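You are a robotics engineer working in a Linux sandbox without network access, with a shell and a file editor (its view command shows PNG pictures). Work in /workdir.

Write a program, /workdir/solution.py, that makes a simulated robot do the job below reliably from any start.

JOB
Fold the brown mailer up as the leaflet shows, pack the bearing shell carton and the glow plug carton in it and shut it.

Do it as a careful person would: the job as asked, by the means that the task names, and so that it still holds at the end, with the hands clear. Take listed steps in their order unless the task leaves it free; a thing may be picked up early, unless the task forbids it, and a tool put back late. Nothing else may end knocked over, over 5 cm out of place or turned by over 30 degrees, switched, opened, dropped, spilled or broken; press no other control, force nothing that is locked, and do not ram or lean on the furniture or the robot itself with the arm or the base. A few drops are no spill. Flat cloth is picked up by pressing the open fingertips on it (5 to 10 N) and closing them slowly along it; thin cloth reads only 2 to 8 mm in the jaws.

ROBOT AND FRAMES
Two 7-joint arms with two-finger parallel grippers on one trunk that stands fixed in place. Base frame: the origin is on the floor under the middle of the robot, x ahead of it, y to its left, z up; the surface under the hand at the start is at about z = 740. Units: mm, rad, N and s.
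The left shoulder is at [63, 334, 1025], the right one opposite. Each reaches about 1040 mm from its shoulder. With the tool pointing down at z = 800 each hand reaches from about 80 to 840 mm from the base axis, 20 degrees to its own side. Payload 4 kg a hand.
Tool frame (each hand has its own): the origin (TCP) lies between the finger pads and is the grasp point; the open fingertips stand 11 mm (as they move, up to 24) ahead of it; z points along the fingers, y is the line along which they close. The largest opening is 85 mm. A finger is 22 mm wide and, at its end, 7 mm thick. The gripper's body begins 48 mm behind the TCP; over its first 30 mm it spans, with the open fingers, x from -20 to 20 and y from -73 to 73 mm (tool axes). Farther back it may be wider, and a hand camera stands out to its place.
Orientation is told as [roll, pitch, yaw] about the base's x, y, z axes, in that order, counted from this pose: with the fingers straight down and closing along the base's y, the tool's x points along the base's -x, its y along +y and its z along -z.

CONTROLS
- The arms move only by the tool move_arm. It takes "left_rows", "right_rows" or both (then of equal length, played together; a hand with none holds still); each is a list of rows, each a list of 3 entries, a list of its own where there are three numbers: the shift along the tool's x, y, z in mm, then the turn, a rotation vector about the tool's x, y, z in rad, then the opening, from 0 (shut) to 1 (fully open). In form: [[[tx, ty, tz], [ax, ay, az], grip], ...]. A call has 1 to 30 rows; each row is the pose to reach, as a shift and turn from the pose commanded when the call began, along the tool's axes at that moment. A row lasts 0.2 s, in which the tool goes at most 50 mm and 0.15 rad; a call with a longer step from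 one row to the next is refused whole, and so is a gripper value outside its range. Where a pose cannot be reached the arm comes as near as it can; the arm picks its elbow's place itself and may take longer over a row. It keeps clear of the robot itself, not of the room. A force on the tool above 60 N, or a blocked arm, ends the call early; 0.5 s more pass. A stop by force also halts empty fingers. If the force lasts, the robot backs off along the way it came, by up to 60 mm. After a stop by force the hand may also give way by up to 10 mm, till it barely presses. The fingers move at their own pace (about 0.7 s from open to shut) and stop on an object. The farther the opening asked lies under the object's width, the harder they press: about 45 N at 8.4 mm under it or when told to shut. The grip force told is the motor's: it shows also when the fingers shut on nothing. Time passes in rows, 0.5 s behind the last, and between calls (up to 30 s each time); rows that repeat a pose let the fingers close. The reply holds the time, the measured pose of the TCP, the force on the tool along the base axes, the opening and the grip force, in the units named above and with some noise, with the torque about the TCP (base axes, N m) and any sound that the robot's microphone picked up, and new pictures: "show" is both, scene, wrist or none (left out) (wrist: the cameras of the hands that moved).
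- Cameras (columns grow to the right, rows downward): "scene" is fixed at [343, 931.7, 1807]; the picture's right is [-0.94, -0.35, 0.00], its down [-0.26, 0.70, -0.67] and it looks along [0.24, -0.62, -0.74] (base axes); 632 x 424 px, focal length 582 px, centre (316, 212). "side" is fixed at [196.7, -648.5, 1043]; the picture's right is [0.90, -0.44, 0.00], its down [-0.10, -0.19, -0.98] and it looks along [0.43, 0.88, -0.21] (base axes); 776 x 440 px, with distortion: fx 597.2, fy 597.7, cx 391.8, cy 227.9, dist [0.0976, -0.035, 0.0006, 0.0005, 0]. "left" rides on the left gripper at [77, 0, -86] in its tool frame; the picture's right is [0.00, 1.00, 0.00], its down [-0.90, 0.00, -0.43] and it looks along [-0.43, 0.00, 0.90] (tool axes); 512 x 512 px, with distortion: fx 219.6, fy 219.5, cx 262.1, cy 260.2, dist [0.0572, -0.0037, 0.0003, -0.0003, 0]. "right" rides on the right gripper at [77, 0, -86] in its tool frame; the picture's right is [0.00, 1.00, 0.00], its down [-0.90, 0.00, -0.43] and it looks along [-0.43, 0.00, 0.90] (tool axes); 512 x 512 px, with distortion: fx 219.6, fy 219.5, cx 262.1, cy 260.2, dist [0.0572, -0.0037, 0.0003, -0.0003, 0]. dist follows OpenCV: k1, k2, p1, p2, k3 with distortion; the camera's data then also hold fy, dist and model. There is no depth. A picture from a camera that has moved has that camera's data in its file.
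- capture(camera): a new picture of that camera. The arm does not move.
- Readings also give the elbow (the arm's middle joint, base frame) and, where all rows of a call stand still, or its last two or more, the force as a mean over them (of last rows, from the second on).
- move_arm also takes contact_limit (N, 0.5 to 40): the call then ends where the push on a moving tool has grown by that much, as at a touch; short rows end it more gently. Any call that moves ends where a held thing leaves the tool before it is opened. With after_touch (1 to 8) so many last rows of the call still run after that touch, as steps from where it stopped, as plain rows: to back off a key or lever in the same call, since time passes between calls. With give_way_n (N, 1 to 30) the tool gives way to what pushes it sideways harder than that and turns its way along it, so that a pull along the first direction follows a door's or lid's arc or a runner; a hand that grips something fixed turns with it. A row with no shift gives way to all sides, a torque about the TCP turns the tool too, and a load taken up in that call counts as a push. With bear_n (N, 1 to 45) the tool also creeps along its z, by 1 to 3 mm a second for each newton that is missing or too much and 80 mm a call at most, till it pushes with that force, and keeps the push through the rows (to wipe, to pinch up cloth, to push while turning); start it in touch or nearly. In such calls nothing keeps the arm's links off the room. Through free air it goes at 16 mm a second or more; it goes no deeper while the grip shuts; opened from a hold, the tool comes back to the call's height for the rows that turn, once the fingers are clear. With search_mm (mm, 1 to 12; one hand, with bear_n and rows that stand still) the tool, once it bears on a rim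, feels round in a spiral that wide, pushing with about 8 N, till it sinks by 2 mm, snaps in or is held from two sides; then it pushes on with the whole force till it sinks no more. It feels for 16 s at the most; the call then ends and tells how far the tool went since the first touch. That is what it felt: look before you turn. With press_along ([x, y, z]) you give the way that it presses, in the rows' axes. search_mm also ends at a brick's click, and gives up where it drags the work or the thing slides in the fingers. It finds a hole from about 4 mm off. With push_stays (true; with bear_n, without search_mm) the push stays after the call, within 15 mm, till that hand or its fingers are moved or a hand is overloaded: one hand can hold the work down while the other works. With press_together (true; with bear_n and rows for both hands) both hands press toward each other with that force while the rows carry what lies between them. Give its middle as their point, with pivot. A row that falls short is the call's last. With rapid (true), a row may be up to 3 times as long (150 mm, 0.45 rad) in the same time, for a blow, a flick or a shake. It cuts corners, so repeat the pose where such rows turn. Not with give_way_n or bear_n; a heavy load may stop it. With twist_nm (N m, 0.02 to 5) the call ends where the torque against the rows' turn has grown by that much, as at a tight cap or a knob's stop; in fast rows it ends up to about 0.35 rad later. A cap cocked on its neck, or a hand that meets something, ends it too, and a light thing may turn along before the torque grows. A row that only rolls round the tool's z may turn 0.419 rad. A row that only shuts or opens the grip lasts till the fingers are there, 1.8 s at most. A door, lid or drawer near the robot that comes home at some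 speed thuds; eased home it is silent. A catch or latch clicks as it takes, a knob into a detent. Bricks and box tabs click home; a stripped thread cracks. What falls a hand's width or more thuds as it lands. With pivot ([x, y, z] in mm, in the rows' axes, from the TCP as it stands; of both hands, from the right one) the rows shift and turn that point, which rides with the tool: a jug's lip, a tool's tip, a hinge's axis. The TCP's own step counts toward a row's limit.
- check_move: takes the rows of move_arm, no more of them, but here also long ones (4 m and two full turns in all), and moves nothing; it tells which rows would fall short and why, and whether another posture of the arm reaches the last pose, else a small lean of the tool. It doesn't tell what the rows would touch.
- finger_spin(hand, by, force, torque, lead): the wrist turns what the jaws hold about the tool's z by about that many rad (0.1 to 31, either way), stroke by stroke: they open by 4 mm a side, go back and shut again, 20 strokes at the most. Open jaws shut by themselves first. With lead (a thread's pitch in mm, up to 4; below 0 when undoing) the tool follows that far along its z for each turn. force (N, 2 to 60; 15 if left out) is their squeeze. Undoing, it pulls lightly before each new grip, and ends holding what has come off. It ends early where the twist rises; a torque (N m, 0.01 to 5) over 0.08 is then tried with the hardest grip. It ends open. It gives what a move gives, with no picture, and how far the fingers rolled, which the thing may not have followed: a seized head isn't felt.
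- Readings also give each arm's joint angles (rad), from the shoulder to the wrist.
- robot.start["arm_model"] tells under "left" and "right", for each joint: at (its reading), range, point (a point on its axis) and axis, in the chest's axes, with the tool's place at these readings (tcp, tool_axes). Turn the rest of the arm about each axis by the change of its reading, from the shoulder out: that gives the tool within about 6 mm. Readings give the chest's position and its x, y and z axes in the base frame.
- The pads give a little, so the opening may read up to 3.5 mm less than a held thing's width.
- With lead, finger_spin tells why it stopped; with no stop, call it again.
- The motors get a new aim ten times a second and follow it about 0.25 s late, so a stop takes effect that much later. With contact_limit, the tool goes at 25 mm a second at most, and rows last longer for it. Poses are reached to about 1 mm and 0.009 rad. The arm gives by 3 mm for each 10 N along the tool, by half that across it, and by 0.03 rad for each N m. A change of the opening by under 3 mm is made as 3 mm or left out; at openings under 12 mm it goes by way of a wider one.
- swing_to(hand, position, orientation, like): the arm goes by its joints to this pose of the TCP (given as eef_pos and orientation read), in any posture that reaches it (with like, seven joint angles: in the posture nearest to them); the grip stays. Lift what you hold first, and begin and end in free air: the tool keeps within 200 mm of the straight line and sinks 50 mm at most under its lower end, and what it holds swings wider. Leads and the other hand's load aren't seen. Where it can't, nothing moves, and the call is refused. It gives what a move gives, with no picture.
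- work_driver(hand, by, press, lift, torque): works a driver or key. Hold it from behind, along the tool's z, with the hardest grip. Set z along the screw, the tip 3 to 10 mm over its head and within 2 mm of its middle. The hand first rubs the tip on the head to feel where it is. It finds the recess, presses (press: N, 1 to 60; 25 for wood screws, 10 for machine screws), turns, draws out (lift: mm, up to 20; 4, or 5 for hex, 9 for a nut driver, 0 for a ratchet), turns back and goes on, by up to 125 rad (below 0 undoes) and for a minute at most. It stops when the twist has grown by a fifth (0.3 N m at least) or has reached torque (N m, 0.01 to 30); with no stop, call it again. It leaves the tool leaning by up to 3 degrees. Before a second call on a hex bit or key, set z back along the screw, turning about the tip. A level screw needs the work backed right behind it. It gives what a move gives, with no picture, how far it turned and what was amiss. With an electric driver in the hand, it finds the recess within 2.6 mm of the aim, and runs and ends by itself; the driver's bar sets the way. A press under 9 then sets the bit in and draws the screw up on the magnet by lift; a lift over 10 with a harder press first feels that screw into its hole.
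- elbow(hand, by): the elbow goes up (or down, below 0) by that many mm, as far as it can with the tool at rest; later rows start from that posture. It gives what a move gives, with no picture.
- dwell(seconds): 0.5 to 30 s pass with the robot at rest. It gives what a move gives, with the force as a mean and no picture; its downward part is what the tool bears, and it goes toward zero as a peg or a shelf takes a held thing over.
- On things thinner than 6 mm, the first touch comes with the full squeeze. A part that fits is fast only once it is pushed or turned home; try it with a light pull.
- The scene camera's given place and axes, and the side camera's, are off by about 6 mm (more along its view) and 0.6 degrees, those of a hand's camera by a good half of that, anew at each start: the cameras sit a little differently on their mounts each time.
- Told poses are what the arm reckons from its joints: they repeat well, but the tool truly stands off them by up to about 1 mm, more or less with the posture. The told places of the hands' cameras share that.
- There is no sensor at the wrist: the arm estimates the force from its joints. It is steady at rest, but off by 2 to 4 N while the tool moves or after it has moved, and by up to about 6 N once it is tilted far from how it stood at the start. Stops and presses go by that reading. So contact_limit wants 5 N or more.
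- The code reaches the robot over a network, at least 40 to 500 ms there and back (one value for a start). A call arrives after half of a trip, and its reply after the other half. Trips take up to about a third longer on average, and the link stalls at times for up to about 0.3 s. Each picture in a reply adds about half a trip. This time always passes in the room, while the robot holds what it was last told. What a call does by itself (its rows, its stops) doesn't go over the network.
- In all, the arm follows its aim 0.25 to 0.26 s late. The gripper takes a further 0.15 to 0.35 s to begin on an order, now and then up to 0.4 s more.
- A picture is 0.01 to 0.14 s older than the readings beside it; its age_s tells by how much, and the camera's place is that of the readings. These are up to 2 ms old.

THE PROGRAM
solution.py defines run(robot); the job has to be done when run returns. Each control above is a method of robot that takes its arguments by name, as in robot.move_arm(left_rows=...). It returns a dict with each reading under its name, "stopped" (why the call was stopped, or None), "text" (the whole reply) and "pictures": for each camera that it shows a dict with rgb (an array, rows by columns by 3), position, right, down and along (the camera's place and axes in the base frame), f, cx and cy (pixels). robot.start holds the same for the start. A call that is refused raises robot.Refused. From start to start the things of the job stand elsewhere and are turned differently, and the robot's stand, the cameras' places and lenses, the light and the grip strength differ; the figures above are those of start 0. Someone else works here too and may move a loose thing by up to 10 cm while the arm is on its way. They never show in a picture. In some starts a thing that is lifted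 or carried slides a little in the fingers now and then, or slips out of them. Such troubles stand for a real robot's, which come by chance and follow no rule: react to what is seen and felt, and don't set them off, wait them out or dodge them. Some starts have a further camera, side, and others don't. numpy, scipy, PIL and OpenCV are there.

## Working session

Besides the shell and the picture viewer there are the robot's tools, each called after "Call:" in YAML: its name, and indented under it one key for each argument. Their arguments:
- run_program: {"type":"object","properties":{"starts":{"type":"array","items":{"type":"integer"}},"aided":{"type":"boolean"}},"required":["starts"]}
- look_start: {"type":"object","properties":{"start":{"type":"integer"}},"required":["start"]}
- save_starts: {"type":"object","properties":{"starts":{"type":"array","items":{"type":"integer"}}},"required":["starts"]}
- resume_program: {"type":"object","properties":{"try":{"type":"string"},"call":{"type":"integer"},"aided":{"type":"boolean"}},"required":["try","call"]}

Start 0 reads:
t: 0.0
left_eef_pos: [508.4, 349.6, 1056.3]
left_orientation: [0.0, 0.0, -0.002]
left_force: [0.0, 0.0, 0.0]
left_wrist_torque: [0.0, 0.0, 0.0]
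left_finger_gap: 85.1
left_gripper_force: 0.0
left_joint angles: [0.606, 0.452, 1.026, 1.436, -0.386, 1.468, -2.724]
left_elbow: [219.9, 228.9, 1401.0]
right_eef_pos: [449.0, -99.2, 1081.7]
right_orientation: [0.0, 0.0, 0.0]
right_force: [0.0, 0.0, 0.0]
right_wrist_torque: [0.0, 0.0, 0.0]
right_finger_gap: 85.1
right_gripper_force: 0.1
right_joint angles: [0.264, 0.37, -0.412, 1.319, 0.147, 1.482, 2.48]
right_elbow: [206.1, -297.0, 1418.1]
chest position: [-0.2, 0.0, 1024.8]
chest axes: [[1.0, -0.0002, 0.0], [0.0002, 1.0, 0.0], [0.0, 0.0, 1.0]]
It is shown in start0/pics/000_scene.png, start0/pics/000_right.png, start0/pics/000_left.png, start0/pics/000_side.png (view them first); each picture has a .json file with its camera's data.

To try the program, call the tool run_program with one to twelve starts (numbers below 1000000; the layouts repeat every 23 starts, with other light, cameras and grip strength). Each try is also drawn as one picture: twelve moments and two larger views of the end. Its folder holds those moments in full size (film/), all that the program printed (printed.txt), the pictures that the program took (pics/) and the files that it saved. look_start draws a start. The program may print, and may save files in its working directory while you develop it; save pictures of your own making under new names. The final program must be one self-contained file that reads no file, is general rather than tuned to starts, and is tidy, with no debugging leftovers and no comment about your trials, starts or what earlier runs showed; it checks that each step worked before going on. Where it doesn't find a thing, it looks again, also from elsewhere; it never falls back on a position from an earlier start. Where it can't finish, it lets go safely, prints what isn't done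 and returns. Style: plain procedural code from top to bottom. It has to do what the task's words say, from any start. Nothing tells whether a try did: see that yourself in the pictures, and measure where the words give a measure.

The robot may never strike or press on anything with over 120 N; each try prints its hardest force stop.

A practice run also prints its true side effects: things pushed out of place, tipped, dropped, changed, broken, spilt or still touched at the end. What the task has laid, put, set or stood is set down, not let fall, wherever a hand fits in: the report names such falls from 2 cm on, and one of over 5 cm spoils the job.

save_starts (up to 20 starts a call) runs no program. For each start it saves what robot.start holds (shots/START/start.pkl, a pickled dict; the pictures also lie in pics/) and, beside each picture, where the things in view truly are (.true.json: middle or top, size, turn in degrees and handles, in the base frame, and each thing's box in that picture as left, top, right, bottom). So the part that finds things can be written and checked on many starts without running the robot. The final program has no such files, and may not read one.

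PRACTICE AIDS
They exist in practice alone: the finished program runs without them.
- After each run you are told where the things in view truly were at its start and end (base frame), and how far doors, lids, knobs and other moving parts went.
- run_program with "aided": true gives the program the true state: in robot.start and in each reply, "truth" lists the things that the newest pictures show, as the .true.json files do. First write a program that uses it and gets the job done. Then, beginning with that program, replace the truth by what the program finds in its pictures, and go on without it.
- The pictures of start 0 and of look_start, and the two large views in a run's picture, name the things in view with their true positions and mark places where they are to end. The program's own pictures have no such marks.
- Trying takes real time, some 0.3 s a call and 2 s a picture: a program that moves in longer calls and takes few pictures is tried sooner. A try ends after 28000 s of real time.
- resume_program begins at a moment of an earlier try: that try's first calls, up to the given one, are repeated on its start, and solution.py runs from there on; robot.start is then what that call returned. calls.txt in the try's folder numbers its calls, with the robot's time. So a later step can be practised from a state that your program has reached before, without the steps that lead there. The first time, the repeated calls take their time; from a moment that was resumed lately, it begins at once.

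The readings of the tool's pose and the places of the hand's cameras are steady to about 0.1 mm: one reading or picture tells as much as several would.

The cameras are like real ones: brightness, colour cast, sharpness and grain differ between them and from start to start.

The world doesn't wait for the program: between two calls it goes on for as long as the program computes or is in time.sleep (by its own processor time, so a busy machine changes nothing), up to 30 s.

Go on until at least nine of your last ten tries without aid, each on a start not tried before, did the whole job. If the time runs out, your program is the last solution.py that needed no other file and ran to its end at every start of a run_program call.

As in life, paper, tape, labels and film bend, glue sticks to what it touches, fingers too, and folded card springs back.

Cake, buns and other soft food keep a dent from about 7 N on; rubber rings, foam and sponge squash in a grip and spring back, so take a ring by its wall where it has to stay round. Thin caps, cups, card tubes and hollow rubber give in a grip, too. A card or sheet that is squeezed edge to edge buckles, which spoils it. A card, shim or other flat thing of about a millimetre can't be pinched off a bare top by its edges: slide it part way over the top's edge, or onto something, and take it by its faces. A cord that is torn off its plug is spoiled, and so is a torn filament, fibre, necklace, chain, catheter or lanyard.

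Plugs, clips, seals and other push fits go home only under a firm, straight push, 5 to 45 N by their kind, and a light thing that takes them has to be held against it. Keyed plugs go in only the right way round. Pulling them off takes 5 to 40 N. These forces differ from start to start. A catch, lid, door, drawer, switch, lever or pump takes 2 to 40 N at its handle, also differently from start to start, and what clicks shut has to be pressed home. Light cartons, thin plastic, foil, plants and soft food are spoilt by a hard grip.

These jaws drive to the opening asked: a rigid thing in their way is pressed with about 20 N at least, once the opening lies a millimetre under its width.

```bash
cd /workdir; ls -laR . | head -50; for f in start0/pics/*.json; do echo $f; cat $f; echo; done; nproc; free -g
```

```text
.:
total 16
drwxr-xr-x  4 agent agent 4096 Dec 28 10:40 .
drwxr-xr-x 22 root  root  4096 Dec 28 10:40 ..
drwxr-xr-x  2 agent agent 4096 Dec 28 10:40 pics
drwxr-xr-x  3 agent agent 4096 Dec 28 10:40 start0

./pics:
total 8
drwxr-xr-x 2 agent agent 4096 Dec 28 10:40 .
drwxr-xr-x 4 agent agent 4096 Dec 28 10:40 ..

./start0:
total 12
drwxr-xr-x 3 agent agent 4096 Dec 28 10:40 .
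drwxr-xr-x 4 agent agent 4096 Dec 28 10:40 ..
drwxr-xr-x 2 agent agent 4096 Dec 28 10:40 pics

./start0/pics:
total 1560
drwxr-xr-x 2 agent agent   4096 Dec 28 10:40 .
drwxr-xr-x 3 agent agent   4096 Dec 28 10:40 ..
-rw-r--r-- 1 agent agent    273 Jan  1  1970 000_left.json
-rw-r--r-- 1 agent agent 407423 Jan  1  1970 000_left.png
-rw-r--r-- 1 agent agent    270 Jan  1  1970 000_right.json
-rw-r--r-- 1 agent agent 293376 Jan  1  1970 000_right.png
-rw-r--r-- 1 agent agent    197 Jan  1  1970 000_scene.json
-rw-r--r-- 1 agent agent 392090 Jan  1  1970 000_scene.png
-rw-r--r-- 1 agent agent    274 Jan  1  1970 000_side.json
-rw-r--r-- 1 agent agent 473583 Jan  1  1970 000_side.png
start0/pics/000_left.json
{"position": [431.5, 349.5, 1142.3], "right": [0.0029, 1.0, 0.0008], "down": [0.9028, -0.0031, 0.4302], "along": [0.4302, -0.0005, -0.9028], "f": 219.6, "cx": 262.1, "cy": 260.2, "fy": 219.5, "dist": [0.0572, -0.0037, 0.0003, -0.0003, 0], "model": "radial", "age_s": 0.025}
start0/pics/000_right.json
{"position": [373.2, -98.7, 1167.1], "right": [0.0017, 1.0, 0.001], "down": [0.9025, -0.0019, 0.4309], "along": [0.4309, 0.0002, -0.9025], "f": 219.6, "cx": 262.1, "cy": 260.2, "fy": 219.5, "dist": [0.0572, -0.0037, 0.0003, -0.0003, 0], "model": "radial", "age_s": 0.05}
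start0/pics/000_scene.json
{"position": [343.0, 931.7, 1807.0], "right": [-0.9354, -0.3535, 0.0], "down": [-0.2633, 0.6966, -0.6674], "along": [0.2359, -0.6243, -0.7447], "f": 582.5, "cx": 316.0, "cy": 212.0, "age_s": 0.025}
start0/pics/000_side.json
{"position": [196.7, -648.5, 1043.0], "right": [0.8961, -0.4439, 0.0], "down": [-0.0951, -0.1919, -0.9768], "along": [0.4336, 0.8753, -0.2142], "f": 597.2, "cx": 391.8, "cy": 227.9, "fy": 597.7, "dist": [0.0976, -0.035, 0.0006, 0.0005, 0], "model": "radial", "age_s": 0.038}
2
               total        used        free      shared  buff/cache   available
Mem:               3           0           3           0           0           3
Swap:              0           0           0
```

View /workdir/start0/pics/000_scene.png

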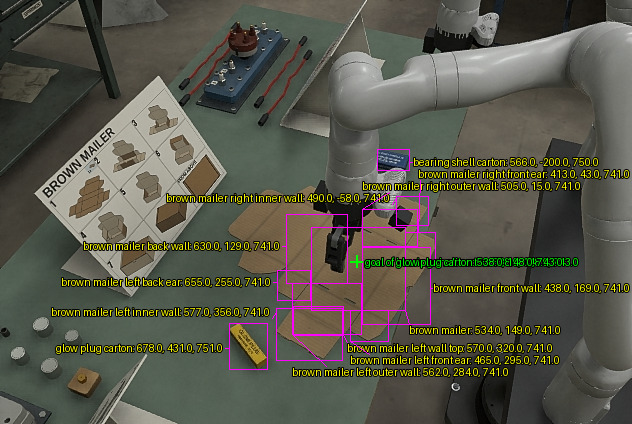

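View /workdir/start0/pics/000_side.png

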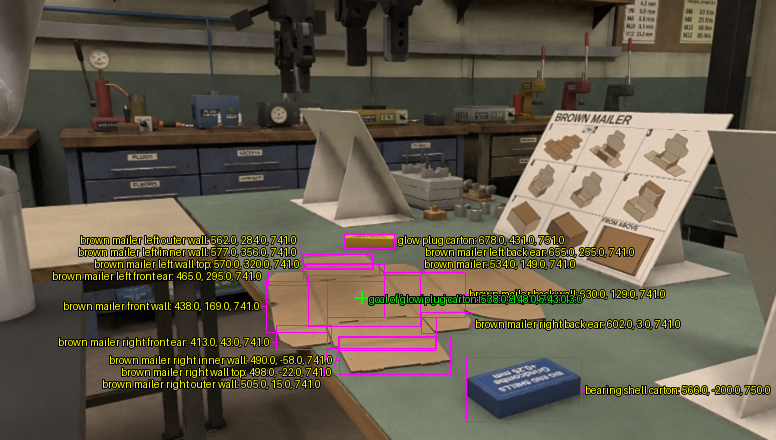

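View /workdir/start0/pics/000_left.png

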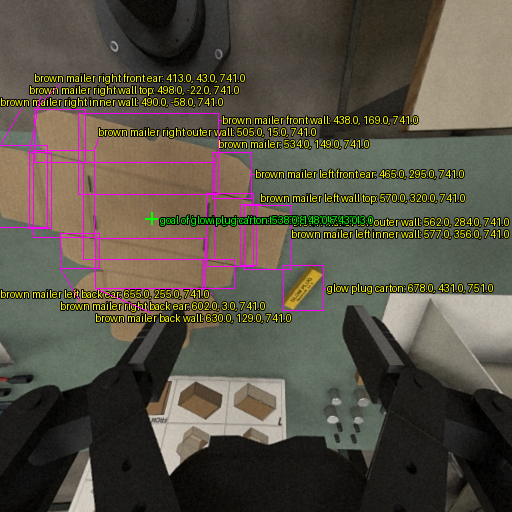

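View /workdir/start0/pics/000_right.png

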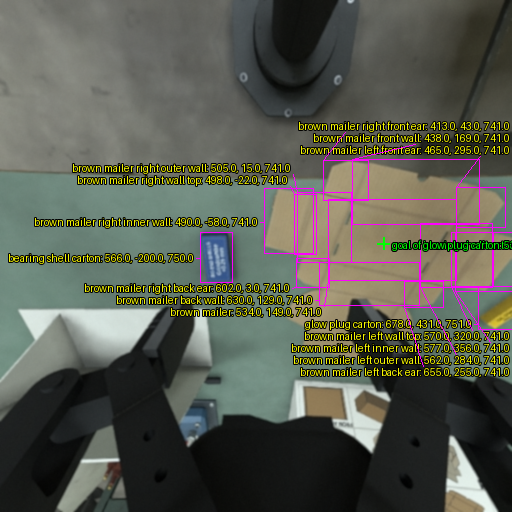

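Call:
save_starts:
  starts: [0,1,2,3,4,5,6,7,8,9,10,11,12,13,14,15,16,17,18,19]

```text
shots/0: start.pkl, pics/000_scene.true.json, pics/000_right.true.json, pics/000_left.true.json, pics/000_side.true.json
shots/1: start.pkl, pics/000_scene.true.json, pics/000_right.true.json, pics/000_left.true.json, pics/000_side.true.json
shots/2: start.pkl, pics/000_scene.true.json, pics/000_right.true.json, pics/000_left.true.json, pics/000_side.true.json
shots/3: start.pkl, pics/000_scene.true.json, pics/000_right.true.json, pics/000_left.true.json, pics/000_side.true.json
shots/4: start.pkl, pics/000_scene.true.json, pics/000_right.true.json, pics/000_left.true.json, pics/000_side.true.json
shots/5: start.pkl, pics/000_scene.true.json, pics/000_right.true.json, pics/000_left.true.json, pics/000_side.true.json
shots/6: start.pkl, pics/000_scene.true.json, pics/000_right.true.json, pics/000_left.true.json, pics/000_side.true.json
shots/7: start.pkl, pics/000_scene.true.json, pics/000_right.true.json, pics/000_left.true.json, pics/000_side.true.json
shots/8: start.pkl, pics/000_scene.true.json, pics/000_right.true.json, pics/000_left.true.json, pics/000_side.true.json
shots/9: start.pkl, pics/000_scene.true.json, pics/000_right.true.json, pics/000_left.true.json, pics/000_side.true.json
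shots/10: start.pkl, pics/000_scene.true.json, pics/000_right.true.json, pics/000_left.true.json, pics/000_side.true.json
shots/11: start.pkl, pics/000_scene.true.json, pics/000_right.true.json, pics/000_left.true.json, pics/000_side.true.json
shots/12: start.pkl, pics/000_scene.true.json, pics/000_right.true.json, pics/000_left.true.json, pics/000_side.true.json
shots/13: start.pkl, pics/000_scene.true.json, pics/000_right.true.json, pics/000_left.true.json, pics/000_side.true.json
shots/14: start.pkl, pics/000_scene.true.json, pics/000_right.true.json, pics/000_left.true.json, pics/000_side.true.json
shots/15: start.pkl, pics/000_scene.true.json, pics/000_right.true.json, pics/000_left.true.json, pics/000_side.true.json
shots/16: start.pkl, pics/000_scene.true.json, pics/000_right.true.json, pics/000_left.true.json, pics/000_side.true.json
shots/17: start.pkl, pics/000_scene.true.json, pics/000_right.true.json, pics/000_left.true.json, pics/000_side.true.json
shots/18: start.pkl, pics/000_scene.true.json, pics/000_right.true.json, pics/000_left.true.json, pics/000_side.true.json
shots/19: start.pkl, pics/000_scene.true.json, pics/000_right.true.json, pics/000_left.true.json, pics/000_side.true.json
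```

Call:
save_starts:
  starts: [20,21,22]

```text
shots/20: start.pkl, pics/000_scene.true.json, pics/000_right.true.json, pics/000_left.true.json, pics/000_side.true.json
shots/21: start.pkl, pics/000_scene.true.json, pics/000_right.true.json, pics/000_left.true.json, pics/000_side.true.json
shots/22: start.pkl, pics/000_scene.true.json, pics/000_right.true.json, pics/000_left.true.json, pics/000_side.true.json
```

```bash
cd /workdir; ls shots/0 shots/0/pics; python3 -c "
import json
d=json.load(open('shots/0/pics/000_scene.true.json'))
print(type(d))
for x in (d if isinstance(d,list) else d.items()): print(x)
"; python3 -c "
import pickle
d=pickle.load(open('/workdir/shots/0/start.pkl','rb'))
for k,v in d.items():
    if k=='pictures':
        for c,p in v.items(): print(c,{a:(b if a!='rgb' else b.shape) for a,b in p.items()})
    else: print(k,repr(v))
"; python3 --version; pip list 2>/dev/null
```

```text
shots/0:
pics
start.pkl

shots/0/pics:
000_left.json
000_left.png
000_left.true.json
000_right.json
000_right.png
000_right.true.json
000_scene.json
000_scene.png
000_scene.true.json
000_side.json
000_side.png
000_side.true.json
<class 'dict'>
('time_s', 0.0)
('things', [{'name': 'brown mailer', 'centre': [534.0, 149.0, 741.0], 'size': [206.0, 128.0, 3.0], 'yaw': -102.0, 'tilt': 0, 'foot_top_z': [740.0, 743.0], 'box': [311, 227, 405, 310]}, {'name': 'bearing shell carton', 'centre': [566.0, -200.0, 750.0], 'size': [105.0, 52.0, 20.0], 'yaw': -178.0, 'tilt': 0, 'foot_top_z': [740.0, 760.0], 'box': [377, 149, 409, 170]}, {'name': 'brown mailer inside', 'top': [538.0, 148.0, 743.0], 'size': [162.0, 101.0], 'yaw': -102.0}, {'name': 'glow plug carton', 'centre': [678.0, 431.0, 751.0], 'size': [100.0, 24.0, 22.0], 'yaw': 149.0, 'tilt': 0, 'foot_top_z': [740.0, 762.0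], 'box': [229, 323, 267, 369]}, {'name': 'brown mailer left wall top', 'centre': [570.0, 320.0, 741.0], 'moves': 'turns', 'axis': [0.98, -0.21, 0.0], 'pivot': [569.0, 317.0, 741.0], 'now': 0.0, 'shut_open': [90.0, 0.0], 'box': [293, 306, 343, 335]}, {'name': 'brown mailer left inner wall', 'centre': [577.0, 356.0, 741.0], 'handles': [[582.0, 382.0, 741.0]], 'moves': 'turns', 'axis': [0.98, -0.21, 0.0], 'pivot': [570.0, 324.0, 741.0], 'now': 0.0, 'shut_open': [90.0, 0.0], 'box': [276, 308, 342, 360]}, {'name': 'brown mailer left front ear', 'centre': [465.0, 295.0, 741.0], 'handles': [[474.0, 317.0, 741.0]], 'moves': 'turns', 'axis': [0.98, -0.21, 0.0], 'pivot': [457.0, 267.0, 741.0], 'now': -0.0, 'shut_open': [90.0, 0.0], 'box': [350, 310, 388, 341]}, {'name': 'brown mailer left outer wall', 'centre': [562.0, 284.0, 741.0], 'moves': 'turns', 'axis': [0.98, -0.21, 0.0], 'pivot': [555.0, 250.0, 741.0], 'now': 0.0, 'shut_open': [90.0, 0.0], 'box': [292, 283, 361, 334]}, {'name': 'brown mailer right inner wall', 'centre': [490.0, -58.0, 741.0], 'handles': [[485.0, -83.0, 741.0]], 'moves': 'turns', 'axis': [-0.98, 0.21, 0.0], 'pivot': [497.0, -25.0, 741.0], 'now': 0.0, 'shut_open': [90.0, 0.0], 'box': [396, 196, 428, 225]}, {'name': 'brown mailer right wall top', 'centre': [498.0, -22.0, 741.0], 'moves': 'turns', 'axis': [-0.98, 0.21, 0.0], 'pivot': [499.0, -18.0, 741.0], 'now': 0.0, 'shut_open': [90.0, 0.0]}, {'name': 'brown mailer left back ear', 'centre': [655.0, 255.0, 741.0], 'handles': [[656.0, 279.0, 741.0]], 'moves': 'turns', 'axis': [0.98, -0.21, 0.0], 'pivot': [651.0, 227.0, 741.0], 'now': 0.0, 'shut_open': [90.0, 0.0], 'box': [277, 270, 310, 300]}, {'name': 'brown mailer right outer wall', 'centre': [505.0, 15.0, 741.0], 'moves': 'turns', 'axis': [-0.98, 0.21, 0.0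], 'pivot': [512.0, 48.0, 741.0], 'now': 0.0, 'shut_open': [90.0, 0.0], 'box': [362, 209, 417, 246]}, {'name': 'brown mailer front wall', 'centre': [438.0, 169.0, 741.0], 'moves': 'turns', 'axis': [0.21, 0.98, 0.0], 'pivot': [471.0, 162.0, 741.0], 'now': 0.0, 'shut_open': [90.0, 0.0], 'box': [362, 247, 430, 324]}, {'name': 'brown mailer right front ear', 'centre': [413.0, 43.0, 741.0], 'handles': [[412.0, 20.0, 741.0]], 'moves': 'turns', 'axis': [-0.98, 0.21, 0.0], 'pivot': [417.0, 72.0, 741.0], 'now': -0.0, 'shut_open': [90.0, 0.0], 'box': [405, 232, 435, 259]}, {'name': 'brown mailer right back ear', 'centre': [602.0, 3.0, 741.0], 'handles': [[593.0, -18.0, 741.0]], 'moves': 'turns', 'axis': [-0.98, 0.21, 0.0], 'pivot': [610.0, 31.0, 741.0], 'now': 0.0, 'shut_open': [90.0, 0.0]}, {'name': 'brown mailer back wall', 'centre': [630.0, 129.0, 741.0], 'moves': 'turns', 'axis': [-0.21, -0.98, 0.0], 'pivot': [596.0, 136.0, 741.0], 'now': -0.0, 'shut_open': [90.0, 0.0], 'box': [286, 214, 347, 283]}])
stopped None
text 't: 0.0\nleft_eef_pos: [508.4, 349.6, 1056.3]\nleft_orientation: [0.0, 0.0, -0.002]\nleft_force: [0.0, 0.0, 0.0]\nleft_wrist_torque: [0.0, 0.0, 0.0]\nleft_finger_gap: 85.1\nleft_gripper_force: 0.0\nleft_joint angles: [0.606, 0.452, 1.026, 1.436, -0.386, 1.468, -2.724]\nleft_elbow: [219.9, 228.9, 1401.0]\nright_eef_pos: [449.0, -99.2, 1081.7]\nright_orientation: [0.0, 0.0, 0.0]\nright_force: [0.0, 0.0, 0.0]\nright_wrist_torque: [0.0, 0.0, 0.0]\nright_finger_gap: 85.1\nright_gripper_force: 0.1\nright_joint angles: [0.264, 0.37, -0.412, 1.319, 0.147, 1.482, 2.48]\nright_elbow: [206.1, -297.0, 1418.1]\nchest position: [-0.2, 0.0, 1024.8]\nchest axes: [[1.0, -0.0002, 0.0], [0.0002, 1.0, 0.0], [0.0, 0.0, 1.0]]'
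t 0.0
left_eef_pos [508.4, 349.6, 1056.3]
left_orientation [0.0, 0.0, -0.002]
left_force [0.0, 0.0, 0.0]
left_wrist_torque [0.0, 0.0, 0.0]
left_finger_gap 85.1
left_gripper_force 0.0
left_joint angles [0.606, 0.452, 1.026, 1.436, -0.386, 1.468, -2.724]
left_elbow [219.9, 228.9, 1401.0]
right_eef_pos [449.0, -99.2, 1081.7]
right_orientation [0.0, 0.0, 0.0]
right_force [0.0, 0.0, 0.0]
right_wrist_torque [0.0, 0.0, 0.0]
right_finger_gap 85.1
right_gripper_force 0.1
right_joint angles [0.264, 0.37, -0.412, 1.319, 0.147, 1.482, 2.48]
right_elbow [206.1, -297.0, 1418.1]
chest position [-0.2, 0.0, 1024.8]
chest axes [[1.0, -0.0002, 0.0], [0.0002, 1.0, 0.0], [0.0, 0.0, 1.0]]
scene {'position': array([ 343. ,  931.7, 1807. ]), 'right': array([-0.9354, -0.3535,  0.    ]), 'down': array([-0.2633,  0.6966, -0.6674]), 'along': array([ 0.2359, -0.6243, -0.7447]), 'f': 582.5, 'cx': 316.0, 'cy': 212.0, 'age_s': 0.025, 'rgb': (424, 632, 3)}
right {'position': array([ 373.2,  -98.7, 1167.1]), 'right': array([0.0017, 1.    , 0.001 ]), 'down': array([ 0.9025, -0.0019,  0.4309]), 'along': array([ 4.309e-01,  2.000e-04, -9.025e-01]), 'f': 219.6, 'cx': 262.1, 'cy': 260.2, 'fy': 219.5, 'dist': array([ 0.0572, -0.0037,  0.0003, -0.0003,  0.    ]), 'model': 'radial', 'age_s': 0.05, 'rgb': (512, 512, 3)}
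left {'position': array([ 431.5,  349.5, 1142.3]), 'right': array([2.9e-03, 1.0e+00, 8.0e-04]), 'down': array([ 0.9028, -0.0031,  0.4302]), 'along': array([ 4.302e-01, -5.000e-04, -9.028e-01]), 'f': 219.6, 'cx': 262.1, 'cy': 260.2, 'fy': 219.5, 'dist': array([ 0.0572, -0.0037,  0.0003, -0.0003,  0.    ]), 'model': 'radial', 'age_s': 0.025, 'rgb': (512, 512, 3)}
side {'position': array([ 196.7, -648.5, 1043. ]), 'right': array([ 0.8961, -0.4439,  0.    ]), 'down': array([-0.0951, -0.1919, -0.9768]), 'along': array([ 0.4336,  0.8753, -0.2142]), 'f': 597.2, 'cx': 391.8, 'cy': 227.9, 'fy': 597.7, 'dist': array([ 0.0976, -0.035 ,  0.0006,  0.0005,  0.    ]), 'model': 'radial', 'age_s': 0.038, 'rgb': (440, 776, 3)}
arm_model {'left': {'at': [0.6058, 0.45221, 1.02695, 1.43728, -0.38589, 1.46695, -2.72428], 'range': [[-3.05433, 3.05433], [-2.19911, 2.19911], [-3.05433, 3.05433], [0.03491, 2.53073], [-3.05433, 3.05433], [-2.04204, 2.04204], [-3.05433, 3.05433]], 'point': [[60.0, 330.0, -128.4], [63.1, 334.4, 0.0], [142.3, 287.3, 189.2], [220.0, 229.5, 376.1], [411.8, 307.6, 352.0], [508.3, 350.0, 340.9], [508.3, 349.7, 173.5]], 'axis': [[0.0, 0.0, -1.0], [0.5694, 0.8221, 0.0], [0.3592, -0.2488, 0.8995], [-0.3382, 0.8636, 0.3739], [0.9099, 0.4014, -0.1043], [-0.4037, 0.9149, -0.0004], [-0.0004, -0.0007, -1.0]], 'slides': [False, False, False, False, False, False, False], 'tcp': [508.2, 349.6, 31.4], 'tool_axes': [[-1.0, 0.0017, 0.0004], [0.0017, 1.0, -0.0007], [-0.0004, -0.0007, -1.0]]}, 'right': {'at': [0.26267, 0.36984, -0.41155, 1.31877, 0.14626, 1.48248, 2.47924], 'range': [[-3.05433, 3.05433], [-2.19911, 2.19911], [-3.05433, 3.05433], [0.03491, 2.53073], [-3.05433, 3.05433], [-2.04204, 2.04204], [-3.05433, 3.05433]], 'point': [[60.0, -330.0, -128.4], [61.4, -335.2, 0.0], [136.5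, -321.6, 196.2], [206.1, -296.8, 393.2], [366.1, -164.2, 375.7], [449.2, -99.2, 366.4], [449.1, -99.1, 198.9]], 'axis': [[0.0, 0.0, 1.0], [-0.2597, 0.9657, 0.0], [-0.3491, -0.0939, -0.9324], [-0.5981, 0.7882, 0.1446], [-0.7856, -0.6124, 0.0883], [-0.6148, 0.7887, -0.0006], [-0.0003, 0.0005, 1.0]], 'slides': [False, False, False, False, False, False, False], 'tcp': [449.2, -99.2, 56.9], 'tool_axes': [[-1.0, 0.0002, -0.0003], [0.0002, 1.0, -0.0005], [0.0003, -0.0005, -1.0]]}}
Python 3.13.15
```

```bash
cd /workdir; cat > summ.py <<'E'
import json,glob,pickle
for s in range(23):
    T={}
    for f in glob.glob(f'shots/{s}/pics/*.true.json'):
        for t in json.load(open(f))['things']: T[t['name']]=t
    d=pickle.load(open(f'shots/{s}/start.pkl','rb'))
    print(s, list(d['pictures']), d['left_eef_pos'], d['right_eef_pos'], d['chest position'])
    for n,t in T.items():
        if 'moves' not in t: print('    ',n,{k:v for k,v in t.items() if k not in('name','box')})
    if s==0:
        for n,t in T.items():
            if 'moves' in t: print('    ',n,{k:v for k,v in t.items() if k not in('name','box')})
E
python3 summ.py; python3 -c "import cv2,scipy,numpy,PIL;print(cv2.__version__,scipy.__version__,numpy.__version__,PIL.__version__)"; python3 -c "import mujoco"; python3 -c "import matplotlib"; which gcc g++
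```

```text
0 ['scene', 'right', 'left', 'side'] [508.4, 349.6, 1056.3] [449.0, -99.2, 1081.7] [-0.2, 0.0, 1024.8]
     brown mailer {'centre': [534.0, 149.0, 741.0], 'size': [206.0, 128.0, 3.0], 'yaw': -102.0, 'tilt': 0, 'foot_top_z': [740.0, 743.0]}
     bearing shell carton {'centre': [566.0, -200.0, 750.0], 'size': [105.0, 52.0, 20.0], 'yaw': -178.0, 'tilt': 0, 'foot_top_z': [740.0, 760.0]}
     brown mailer inside {'top': [538.0, 148.0, 743.0], 'size': [162.0, 101.0], 'yaw': -102.0}
     glow plug carton {'centre': [678.0, 431.0, 751.0], 'size': [100.0, 24.0, 22.0], 'yaw': 149.0, 'tilt': 0, 'foot_top_z': [740.0, 762.0]}
     brown mailer left wall top {'centre': [570.0, 320.0, 741.0], 'moves': 'turns', 'axis': [0.98, -0.21, 0.0], 'pivot': [569.0, 317.0, 741.0], 'now': 0.0, 'shut_open': [90.0, 0.0]}
     brown mailer left inner wall {'centre': [577.0, 356.0, 741.0], 'handles': [[582.0, 382.0, 741.0]], 'moves': 'turns', 'axis': [0.98, -0.21, 0.0], 'pivot': [570.0, 324.0, 741.0], 'now': 0.0, 'shut_open': [90.0, 0.0]}
     brown mailer left front ear {'centre': [465.0, 295.0, 741.0], 'handles': [[474.0, 317.0, 741.0]], 'moves': 'turns', 'axis': [0.98, -0.21, 0.0], 'pivot': [457.0, 267.0, 741.0], 'now': -0.0, 'shut_open': [90.0, 0.0]}
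     brown mailer left outer wall {'centre': [562.0, 284.0, 741.0], 'moves': 'turns', 'axis': [0.98, -0.21, 0.0], 'pivot': [555.0, 250.0, 741.0], 'now': 0.0, 'shut_open': [90.0, 0.0]}
     brown mailer right inner wall {'centre': [490.0, -58.0, 741.0], 'handles': [[485.0, -83.0, 741.0]], 'moves': 'turns', 'axis': [-0.98, 0.21, 0.0], 'pivot': [497.0, -25.0, 741.0], 'now': 0.0, 'shut_open': [90.0, 0.0]}
     brown mailer right wall top {'centre': [498.0, -22.0, 741.0], 'moves': 'turns', 'axis': [-0.98, 0.21, 0.0], 'pivot': [499.0, -18.0, 741.0], 'now': 0.0, 'shut_open': [90.0, 0.0]}
     brown mailer left back ear {'centre': [655.0, 255.0, 741.0], 'handles': [[656.0, 279.0, 741.0]], 'moves': 'turns', 'axis': [0.98, -0.21, 0.0], 'pivot': [651.0, 227.0, 741.0], 'now': 0.0, 'shut_open': [90.0, 0.0]}
     brown mailer right outer wall {'centre': [505.0, 15.0, 741.0], 'moves': 'turns', 'axis': [-0.98, 0.21, 0.0], 'pivot': [512.0, 48.0, 741.0], 'now': 0.0, 'shut_open': [90.0, 0.0]}
     brown mailer front wall {'centre': [438.0, 169.0, 741.0], 'moves': 'turns', 'axis': [0.21, 0.98, 0.0], 'pivot': [471.0, 162.0, 741.0], 'now': 0.0, 'shut_open': [90.0, 0.0]}
     brown mailer right front ear {'centre': [413.0, 43.0, 741.0], 'handles': [[412.0, 20.0, 741.0]], 'moves': 'turns', 'axis': [-0.98, 0.21, 0.0], 'pivot': [417.0, 72.0, 741.0], 'now': -0.0, 'shut_open': [90.0, 0.0]}
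     brown mailer right back ear {'centre': [602.0, 3.0, 741.0], 'handles': [[593.0, -18.0, 741.0]], 'moves': 'turns', 'axis': [-0.98, 0.21, 0.0], 'pivot': [610.0, 31.0, 741.0], 'now': 0.0, 'shut_open': [90.0, 0.0]}
     brown mailer back wall {'centre': [630.0, 129.0, 741.0], 'moves': 'turns', 'axis': [-0.21, -0.98, 0.0], 'pivot': [596.0, 136.0, 741.0], 'now': -0.0, 'shut_open': [90.0, 0.0]}
1 ['scene', 'right', 'left', 'side'] [554.5, 293.5, 987.4] [525.1, -138.9, 1025.5] [0.1, 0.0, 1024.7]
     brown mailer {'centre': [387.0, 31.0, 741.0], 'size': [206.0, 128.0, 3.0], 'yaw': -65.0, 'tilt': 0, 'foot_top_z': [740.0, 743.0]}
     bearing shell carton {'centre': [319.0, -261.0, 750.0], 'size': [105.0, 52.0, 20.0], 'yaw': -154.0, 'tilt': 0, 'foot_top_z': [740.0, 760.0]}
     brown mailer inside {'top': [391.0, 32.0, 743.0], 'size': [162.0, 101.0], 'yaw': -65.0}
     glow plug carton {'centre': [509.0, 471.0, 751.0], 'size': [100.0, 24.0, 22.0], 'yaw': -15.0, 'tilt': 0, 'foot_top_z': [740.0, 762.0]}
     leaflet {'centre': [817.0, 152.0, 873.0], 'size': [420.0, 193.0, 265.0], 'yaw': -85.0, 'tilt': 0, 'foot_top_z': [740.0, 1005.0]}
2 ['scene', 'right', 'left', 'side'] [483.6, 249.1, 1001.3] [527.8, -128.2, 999.7] [0.2, 0.1, 1024.7]
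     brown mailer {'centre': [544.0, 88.0, 741.0], 'size': [206.0, 128.0, 3.0], 'yaw': -119.0, 'tilt': 0, 'foot_top_z': [740.0, 743.0]}
     bearing shell carton {'centre': [482.0, -281.0, 750.0], 'size': [105.0, 52.0, 20.0], 'yaw': -147.0, 'tilt': 0, 'foot_top_z': [740.0, 760.0]}
     brown mailer inside {'top': [547.0, 86.0, 743.0], 'size': [162.0, 101.0], 'yaw': -119.0}
     glow plug carton {'centre': [452.0, 353.0, 751.0], 'size': [100.0, 24.0, 22.0], 'yaw': -159.0, 'tilt': 0, 'foot_top_z': [740.0, 762.0]}
3 ['scene', 'right', 'left', 'side'] [476.6, 259.3, 1040.8] [454.2, -71.1, 1054.2] [0.1, -0.1, 1024.8]
     brown mailer {'centre': [572.0, 106.0, 741.0], 'size': [206.0, 128.0, 3.0], 'yaw': -60.0, 'tilt': 0, 'foot_top_z': [740.0, 743.0]}
     bearing shell carton {'centre': [605.0, -296.0, 750.0], 'size': [105.0, 52.0, 20.0], 'yaw': -143.0, 'tilt': 0, 'foot_top_z': [740.0, 760.0]}
     brown mailer inside {'top': [575.0, 108.0, 743.0], 'size': [162.0, 101.0], 'yaw': -60.0}
     glow plug carton {'centre': [546.0, 415.0, 751.0], 'size': [100.0, 24.0, 22.0], 'yaw': 64.0, 'tilt': 0, 'foot_top_z': [740.0, 762.0]}
4 ['scene', 'right', 'left', 'side'] [464.7, 281.3, 1080.3] [372.3, -53.2, 1061.2] [-0.0, -0.1, 1024.8]
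     brown mailer {'centre': [552.0, 109.0, 741.0], 'size': [206.0, 128.0, 3.0], 'yaw': -57.0, 'tilt': 0, 'foot_top_z': [740.0, 743.0]}
     bearing shell carton {'centre': [495.0, -314.0, 750.0], 'size': [105.0, 52.0, 20.0], 'yaw': -60.0, 'tilt': 0, 'foot_top_z': [740.0, 760.0]}
     brown mailer inside {'top': [555.0, 112.0, 743.0], 'size': [162.0, 101.0], 'yaw': -57.0}
     glow plug carton {'centre': [513.0, 418.0, 751.0], 'size': [100.0, 24.0, 22.0], 'yaw': 145.0, 'tilt': 0, 'foot_top_z': [740.0, 762.0]}
5 ['scene', 'right', 'left', 'side'] [486.6, 399.0, 990.5] [536.6, -84.4, 981.0] [0.1, -0.0, 1024.8]
     brown mailer {'centre': [560.0, 118.0, 741.0], 'size': [206.0, 128.0, 3.0], 'yaw': -93.0, 'tilt': 0, 'foot_top_z': [740.0, 743.0]}
     bearing shell carton {'centre': [449.0, -257.0, 750.0], 'size': [105.0, 52.0, 20.0], 'yaw': -26.0, 'tilt': 0, 'foot_top_z': [740.0, 760.0]}
     brown mailer inside {'top': [564.0, 118.0, 743.0], 'size': [162.0, 101.0], 'yaw': -93.0}
     glow plug carton {'centre': [500.0, 448.0, 751.0], 'size': [100.0, 24.0, 22.0], 'yaw': 158.0, 'tilt': 0, 'foot_top_z': [740.0, 762.0]}
6 ['scene', 'right', 'left', 'side'] [496.2, 221.9, 1024.1] [440.0, -133.7, 1044.0] [0.1, -0.1, 1024.9]
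     brown mailer {'centre': [501.0, 14.0, 741.0], 'size': [206.0, 128.0, 3.0], 'yaw': -104.0, 'tilt': 0, 'foot_top_z': [740.0, 743.0]}
     bearing shell carton {'centre': [423.0, -357.0, 750.0], 'size': [105.0, 52.0, 20.0], 'yaw': 4.0, 'tilt': 0, 'foot_top_z': [740.0, 760.0]}
     brown mailer inside {'top': [505.0, 13.0, 743.0], 'size': [162.0, 101.0], 'yaw': -104.0}
     glow plug carton {'centre': [567.0, 432.0, 751.0], 'size': [100.0, 24.0, 22.0], 'yaw': -157.0, 'tilt': 0, 'foot_top_z': [740.0, 762.0]}
7 ['scene', 'right', 'left', 'side'] [479.4, 255.5, 1072.6] [520.7, -154.6, 1035.1] [0.0, 0.1, 1024.7]
     brown mailer {'centre': [537.0, 107.0, 741.0], 'size': [206.0, 128.0, 3.0], 'yaw': -116.0, 'tilt': 0, 'foot_top_z': [740.0, 743.0]}
     bearing shell carton {'centre': [526.0, -247.0, 750.0], 'size': [105.0, 52.0, 20.0], 'yaw': 153.0, 'tilt': 0, 'foot_top_z': [740.0, 760.0]}
     brown mailer inside {'top': [541.0, 105.0, 743.0], 'size': [162.0, 101.0], 'yaw': -116.0}
     glow plug carton {'centre': [447.0, 359.0, 751.0], 'size': [100.0, 24.0, 22.0], 'yaw': -69.0, 'tilt': 0, 'foot_top_z': [740.0, 762.0]}
8 ['scene', 'right', 'left', 'side'] [471.2, 352.7, 1039.1] [527.9, -128.5, 984.2] [-0.1, -0.0, 1024.7]
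     brown mailer {'centre': [567.0, 106.0, 741.0], 'size': [206.0, 128.0, 3.0], 'yaw': -90.0, 'tilt': 0, 'foot_top_z': [740.0, 743.0]}
     bearing shell carton {'centre': [465.0, -208.0, 750.0], 'size': [105.0, 52.0, 20.0], 'yaw': -160.0, 'tilt': 0, 'foot_top_z': [740.0, 760.0]}
     brown mailer inside {'top': [571.0, 106.0, 743.0], 'size': [162.0, 101.0], 'yaw': -90.0}
     glow plug carton {'centre': [691.0, 356.0, 751.0], 'size': [100.0, 24.0, 22.0], 'yaw': 164.0, 'tilt': 0, 'foot_top_z': [740.0, 762.0]}
9 ['scene', 'right', 'left', 'side'] [429.5, 332.5, 1056.7] [374.1, -44.2, 1079.5] [-0.0, -0.1, 1024.8]
     brown mailer {'centre': [535.0, 105.0, 741.0], 'size': [206.0, 128.0, 3.0], 'yaw': -119.0, 'tilt': 0, 'foot_top_z': [740.0, 743.0]}
     bearing shell carton {'centre': [496.0, -244.0, 750.0], 'size': [105.0, 52.0, 20.0], 'yaw': -8.0, 'tilt': 0, 'foot_top_z': [740.0, 760.0]}
     brown mailer inside {'top': [539.0, 103.0, 743.0], 'size': [162.0, 101.0], 'yaw': -119.0}
     glow plug carton {'centre': [464.0, 488.0, 751.0], 'size': [100.0, 24.0, 22.0], 'yaw': -60.0, 'tilt': 0, 'foot_top_z': [740.0, 762.0]}
10 ['scene', 'right', 'left', 'side'] [462.4, 285.8, 1047.2] [515.0, -174.6, 1004.4] [0.0, 0.0, 1024.7]
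     brown mailer {'centre': [594.0, 78.0, 741.0], 'size': [206.0, 128.0, 3.0], 'yaw': -67.0, 'tilt': 0, 'foot_top_z': [740.0, 743.0]}
     bearing shell carton {'centre': [563.0, -290.0, 750.0], 'size': [105.0, 52.0, 20.0], 'yaw': 91.0, 'tilt': 0, 'foot_top_z': [740.0, 760.0]}
     brown mailer inside {'top': [598.0, 80.0, 743.0], 'size': [162.0, 101.0], 'yaw': -67.0}
     glow plug carton {'centre': [704.0, 404.0, 751.0], 'size': [100.0, 24.0, 22.0], 'yaw': 176.0, 'tilt': 0, 'foot_top_z': [740.0, 762.0]}
11 ['scene', 'right', 'left', 'side'] [472.4, 371.4, 1036.3] [537.3, -79.5, 986.4] [-0.1, -0.1, 1024.6]
     brown mailer {'centre': [573.0, 189.0, 741.0], 'size': [206.0, 128.0, 3.0], 'yaw': -75.0, 'tilt': 0, 'foot_top_z': [740.0, 743.0]}
     bearing shell carton {'centre': [569.0, -195.0, 750.0], 'size': [105.0, 52.0, 20.0], 'yaw': 168.0, 'tilt': 0, 'foot_top_z': [740.0, 760.0]}
     brown mailer inside {'top': [577.0, 190.0, 743.0], 'size': [162.0, 101.0], 'yaw': -75.0}
     glow plug carton {'centre': [525.0, 531.0, 751.0], 'size': [100.0, 24.0, 22.0], 'yaw': -108.0, 'tilt': 0, 'foot_top_z': [740.0, 762.0]}
12 ['scene', 'right', 'left', 'side'] [501.3, 376.6, 1071.8] [453.1, -77.8, 1081.2] [-0.1, 0.2, 1024.8]
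     brown mailer {'centre': [552.0, 163.0, 741.0], 'size': [206.0, 128.0, 3.0], 'yaw': -111.0, 'tilt': 0, 'foot_top_z': [740.0, 743.0]}
     bearing shell carton {'centre': [506.0, -135.0, 750.0], 'size': [105.0, 52.0, 20.0], 'yaw': -40.0, 'tilt': 0, 'foot_top_z': [740.0, 760.0]}
     brown mailer inside {'top': [556.0, 162.0, 743.0], 'size': [162.0, 101.0], 'yaw': -111.0}
     glow plug carton {'centre': [487.0, 469.0, 751.0], 'size': [100.0, 24.0, 22.0], 'yaw': 12.0, 'tilt': 0, 'foot_top_z': [740.0, 762.0]}
13 ['scene', 'right', 'left', 'side'] [520.2, 156.6, 1003.0] [439.9, -318.0, 1053.3] [0.2, -0.1, 1024.9]
     brown mailer {'centre': [579.0, -84.0, 741.0], 'size': [206.0, 128.0, 3.0], 'yaw': -17.0, 'tilt': 0, 'foot_top_z': [740.0, 743.0]}
     bearing shell carton {'centre': [516.0, -343.0, 750.0], 'size': [105.0, 52.0, 20.0], 'yaw': 107.0, 'tilt': 0, 'foot_top_z': [740.0, 760.0]}
     brown mailer inside {'top': [580.0, -81.0, 743.0], 'size': [162.0, 101.0], 'yaw': -17.0}
     glow plug carton {'centre': [469.0, 231.0, 751.0], 'size': [100.0, 24.0, 22.0], 'yaw': 174.0, 'tilt': 0, 'foot_top_z': [740.0, 762.0]}
14 ['scene', 'right', 'left', 'side'] [466.2, 279.6, 1061.2] [515.7, -170.4, 1007.6] [-0.0, -0.0, 1024.9]
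     brown mailer {'centre': [458.0, 59.0, 741.0], 'size': [206.0, 128.0, 3.0], 'yaw': -81.0, 'tilt': 0, 'foot_top_z': [740.0, 743.0]}
     bearing shell carton {'centre': [620.0, -166.0, 750.0], 'size': [105.0, 52.0, 20.0], 'yaw': -162.0, 'tilt': 0, 'foot_top_z': [740.0, 760.0]}
     brown mailer inside {'top': [462.0, 60.0, 743.0], 'size': [162.0, 101.0], 'yaw': -81.0}
     glow plug carton {'centre': [434.0, 416.0, 751.0], 'size': [100.0, 24.0, 22.0], 'yaw': 26.0, 'tilt': 0, 'foot_top_z': [740.0, 762.0]}
15 ['scene', 'right', 'left', 'side'] [499.5, 379.4, 1073.0] [451.2, -89.0, 1063.4] [-0.2, -0.0, 1024.7]
     brown mailer {'centre': [497.0, 112.0, 741.0], 'size': [206.0, 128.0, 3.0], 'yaw': -84.0, 'tilt': 0, 'foot_top_z': [740.0, 743.0]}
     bearing shell carton {'centre': [493.0, -226.0, 750.0], 'size': [105.0, 52.0, 20.0], 'yaw': 52.0, 'tilt': 0, 'foot_top_z': [740.0, 760.0]}
     brown mailer inside {'top': [501.0, 112.0, 743.0], 'size': [162.0, 101.0], 'yaw': -84.0}
     glow plug carton {'centre': [629.0, 357.0, 751.0], 'size': [100.0, 24.0, 22.0], 'yaw': -79.0, 'tilt': 0, 'foot_top_z': [740.0, 762.0]}
16 ['scene', 'right', 'left', 'side'] [479.0, 255.2, 1059.0] [504.4, -201.2, 1018.5] [0.1, -0.1, 1024.9]
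     brown mailer {'centre': [460.0, 72.0, 741.0], 'size': [206.0, 128.0, 3.0], 'yaw': -83.0, 'tilt': 0, 'foot_top_z': [740.0, 743.0]}
     bearing shell carton {'centre': [412.0, -279.0, 750.0], 'size': [105.0, 52.0, 20.0], 'yaw': -42.0, 'tilt': 0, 'foot_top_z': [740.0, 760.0]}
     brown mailer inside {'top': [464.0, 73.0, 743.0], 'size': [162.0, 101.0], 'yaw': -83.0}
     glow plug carton {'centre': [649.0, 287.0, 751.0], 'size': [100.0, 24.0, 22.0], 'yaw': 33.0, 'tilt': 0, 'foot_top_z': [740.0, 762.0]}
17 ['scene', 'right', 'left', 'side'] [484.3, 246.5, 1068.6] [527.6, -128.2, 1010.1] [-0.0, -0.1, 1024.8]
     brown mailer {'centre': [567.0, 77.0, 741.0], 'size': [206.0, 128.0, 3.0], 'yaw': -84.0, 'tilt': 0, 'foot_top_z': [740.0, 743.0]}
     bearing shell carton {'centre': [594.0, -267.0, 750.0], 'size': [105.0, 52.0, 20.0], 'yaw': -85.0, 'tilt': 0, 'foot_top_z': [740.0, 760.0]}
     brown mailer inside {'top': [571.0, 77.0, 743.0], 'size': [162.0, 101.0], 'yaw': -84.0}
     glow plug carton {'centre': [606.0, 370.0, 751.0], 'size': [100.0, 24.0, 22.0], 'yaw': -15.0, 'tilt': 0, 'foot_top_z': [740.0, 762.0]}
18 ['scene', 'right', 'left', 'side'] [496.9, 220.5, 1063.3] [525.9, -137.2, 1029.4] [0.1, 0.0, 1024.8]
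     brown mailer {'centre': [610.0, 66.0, 741.0], 'size': [206.0, 128.0, 3.0], 'yaw': -104.0, 'tilt': 0, 'foot_top_z': [740.0, 743.0]}
     bearing shell carton {'centre': [649.0, -337.0, 750.0], 'size': [105.0, 52.0, 20.0], 'yaw': 25.0, 'tilt': 0, 'foot_top_z': [740.0, 760.0]}
     brown mailer inside {'top': [614.0, 65.0, 743.0], 'size': [162.0, 101.0], 'yaw': -104.0}
     glow plug carton {'centre': [542.0, 367.0, 751.0], 'size': [100.0, 24.0, 22.0], 'yaw': 15.0, 'tilt': 0, 'foot_top_z': [740.0, 762.0]}
19 ['scene', 'right', 'left', 'side'] [481.6, 252.2, 1067.0] [513.5, -179.0, 1011.4] [-0.0, -0.1, 1024.7]
     brown mailer {'centre': [523.0, 75.0, 741.0], 'size': [206.0, 128.0, 3.0], 'yaw': -119.0, 'tilt': 0, 'foot_top_z': [740.0, 743.0]}
     bearing shell carton {'centre': [470.0, -321.0, 750.0], 'size': [105.0, 52.0, 20.0], 'yaw': -22.0, 'tilt': 0, 'foot_top_z': [740.0, 760.0]}
     brown mailer inside {'top': [527.0, 74.0, 743.0], 'size': [162.0, 101.0], 'yaw': -119.0}
     glow plug carton {'centre': [514.0, 409.0, 751.0], 'size': [100.0, 24.0, 22.0], 'yaw': -140.0, 'tilt': 0, 'foot_top_z': [740.0, 762.0]}
20 ['scene', 'right', 'left', 'side'] [442.3, 316.4, 1049.3] [513.3, -177.0, 1041.2] [-0.0, -0.0, 1024.9]
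     brown mailer {'centre': [584.0, 103.0, 741.0], 'size': [206.0, 128.0, 3.0], 'yaw': -57.0, 'tilt': 0, 'foot_top_z': [740.0, 743.0]}
     bearing shell carton {'centre': [541.0, -338.0, 750.0], 'size': [105.0, 52.0, 20.0], 'yaw': -45.0, 'tilt': 0, 'foot_top_z': [740.0, 760.0]}
     brown mailer inside {'top': [587.0, 105.0, 743.0], 'size': [162.0, 101.0], 'yaw': -57.0}
     glow plug carton {'centre': [572.0, 455.0, 751.0], 'size': [100.0, 24.0, 22.0], 'yaw': -56.0, 'tilt': 0, 'foot_top_z': [740.0, 762.0]}
21 ['scene', 'right', 'left', 'side'] [498.0, 216.7, 999.0] [505.1, -199.5, 1027.4] [0.0, -0.1, 1024.9]
     brown mailer {'centre': [570.0, 5.0, 741.0], 'size': [206.0, 128.0, 3.0], 'yaw': -65.0, 'tilt': 0, 'foot_top_z': [740.0, 743.0]}
     bearing shell carton {'centre': [600.0, -304.0, 750.0], 'size': [105.0, 52.0, 20.0], 'yaw': 155.0, 'tilt': 0, 'foot_top_z': [740.0, 760.0]}
     brown mailer inside {'top': [574.0, 6.0, 743.0], 'size': [162.0, 101.0], 'yaw': -65.0}
     glow plug carton {'centre': [588.0, 439.0, 751.0], 'size': [100.0, 24.0, 22.0], 'yaw': -52.0, 'tilt': 0, 'foot_top_z': [740.0, 762.0]}
22 ['scene', 'right', 'left', 'side'] [461.2, 287.7, 1042.4] [445.5, -112.6, 1037.3] [-0.0, -0.0, 1024.9]
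     brown mailer {'centre': [533.0, 76.0, 741.0], 'size': [206.0, 128.0, 3.0], 'yaw': -67.0, 'tilt': 0, 'foot_top_z': [740.0, 743.0]}
     bearing shell carton {'centre': [492.0, -254.0, 750.0], 'size': [105.0, 52.0, 20.0], 'yaw': 110.0, 'tilt': 0, 'foot_top_z': [740.0, 760.0]}
     brown mailer inside {'top': [536.0, 78.0, 743.0], 'size': [162.0, 101.0], 'yaw': -67.0}
     glow plug carton {'centre': [567.0, 427.0, 751.0], 'size': [100.0, 24.0, 22.0], 'yaw': 12.0, 'tilt': 0, 'foot_top_z': [740.0, 762.0]}
4.12.0 1.16.1 2.3.5 12.3.0Traceback (most recent call last):
  File "<string>", line 1, in <module>
    import matplotlib
ModuleNotFoundError: No module named 'matplotlib'
which: no gcc in (/usr/local/sbin:/usr/local/bin:/usr/sbin:/usr/bin:/sbin:/bin)
which: no g++ in (/usr/local/sbin:/usr/local/bin:/usr/sbin:/usr/bin:/sbin:/bin)
```

```bash
cd /workdir; python3 -c "import mujoco; print(mujoco.__version__)"; python3 - <<'E'
from PIL import Image
import numpy as np
ims=[Image.open(f'shots/{s}/pics/000_scene.png') for s in range(23)]
for k in range(2):
    sub=ims[k*12:(k+1)*12]
    W,H=632,424
    M=Image.new('RGB',(W*3,H*4))
    for i,im in enumerate(sub): M.paste(im.resize((W,H)),((i%3)*W,(i//3)*H))
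    M.save(f'pics/scenes{k}.png')
print([im.size for im in ims])
E
```

```text
3.10.0
[(632, 424), (632, 424), (632, 424), (632, 424), (632, 424), (632, 424), (632, 424), (632, 424), (632, 424), (632, 424), (632, 424), (632, 424), (632, 424), (632, 424), (632, 424), (632, 424), (632, 424), (632, 424), (632, 424), (632, 424), (632, 424), (632, 424), (632, 424)]
```

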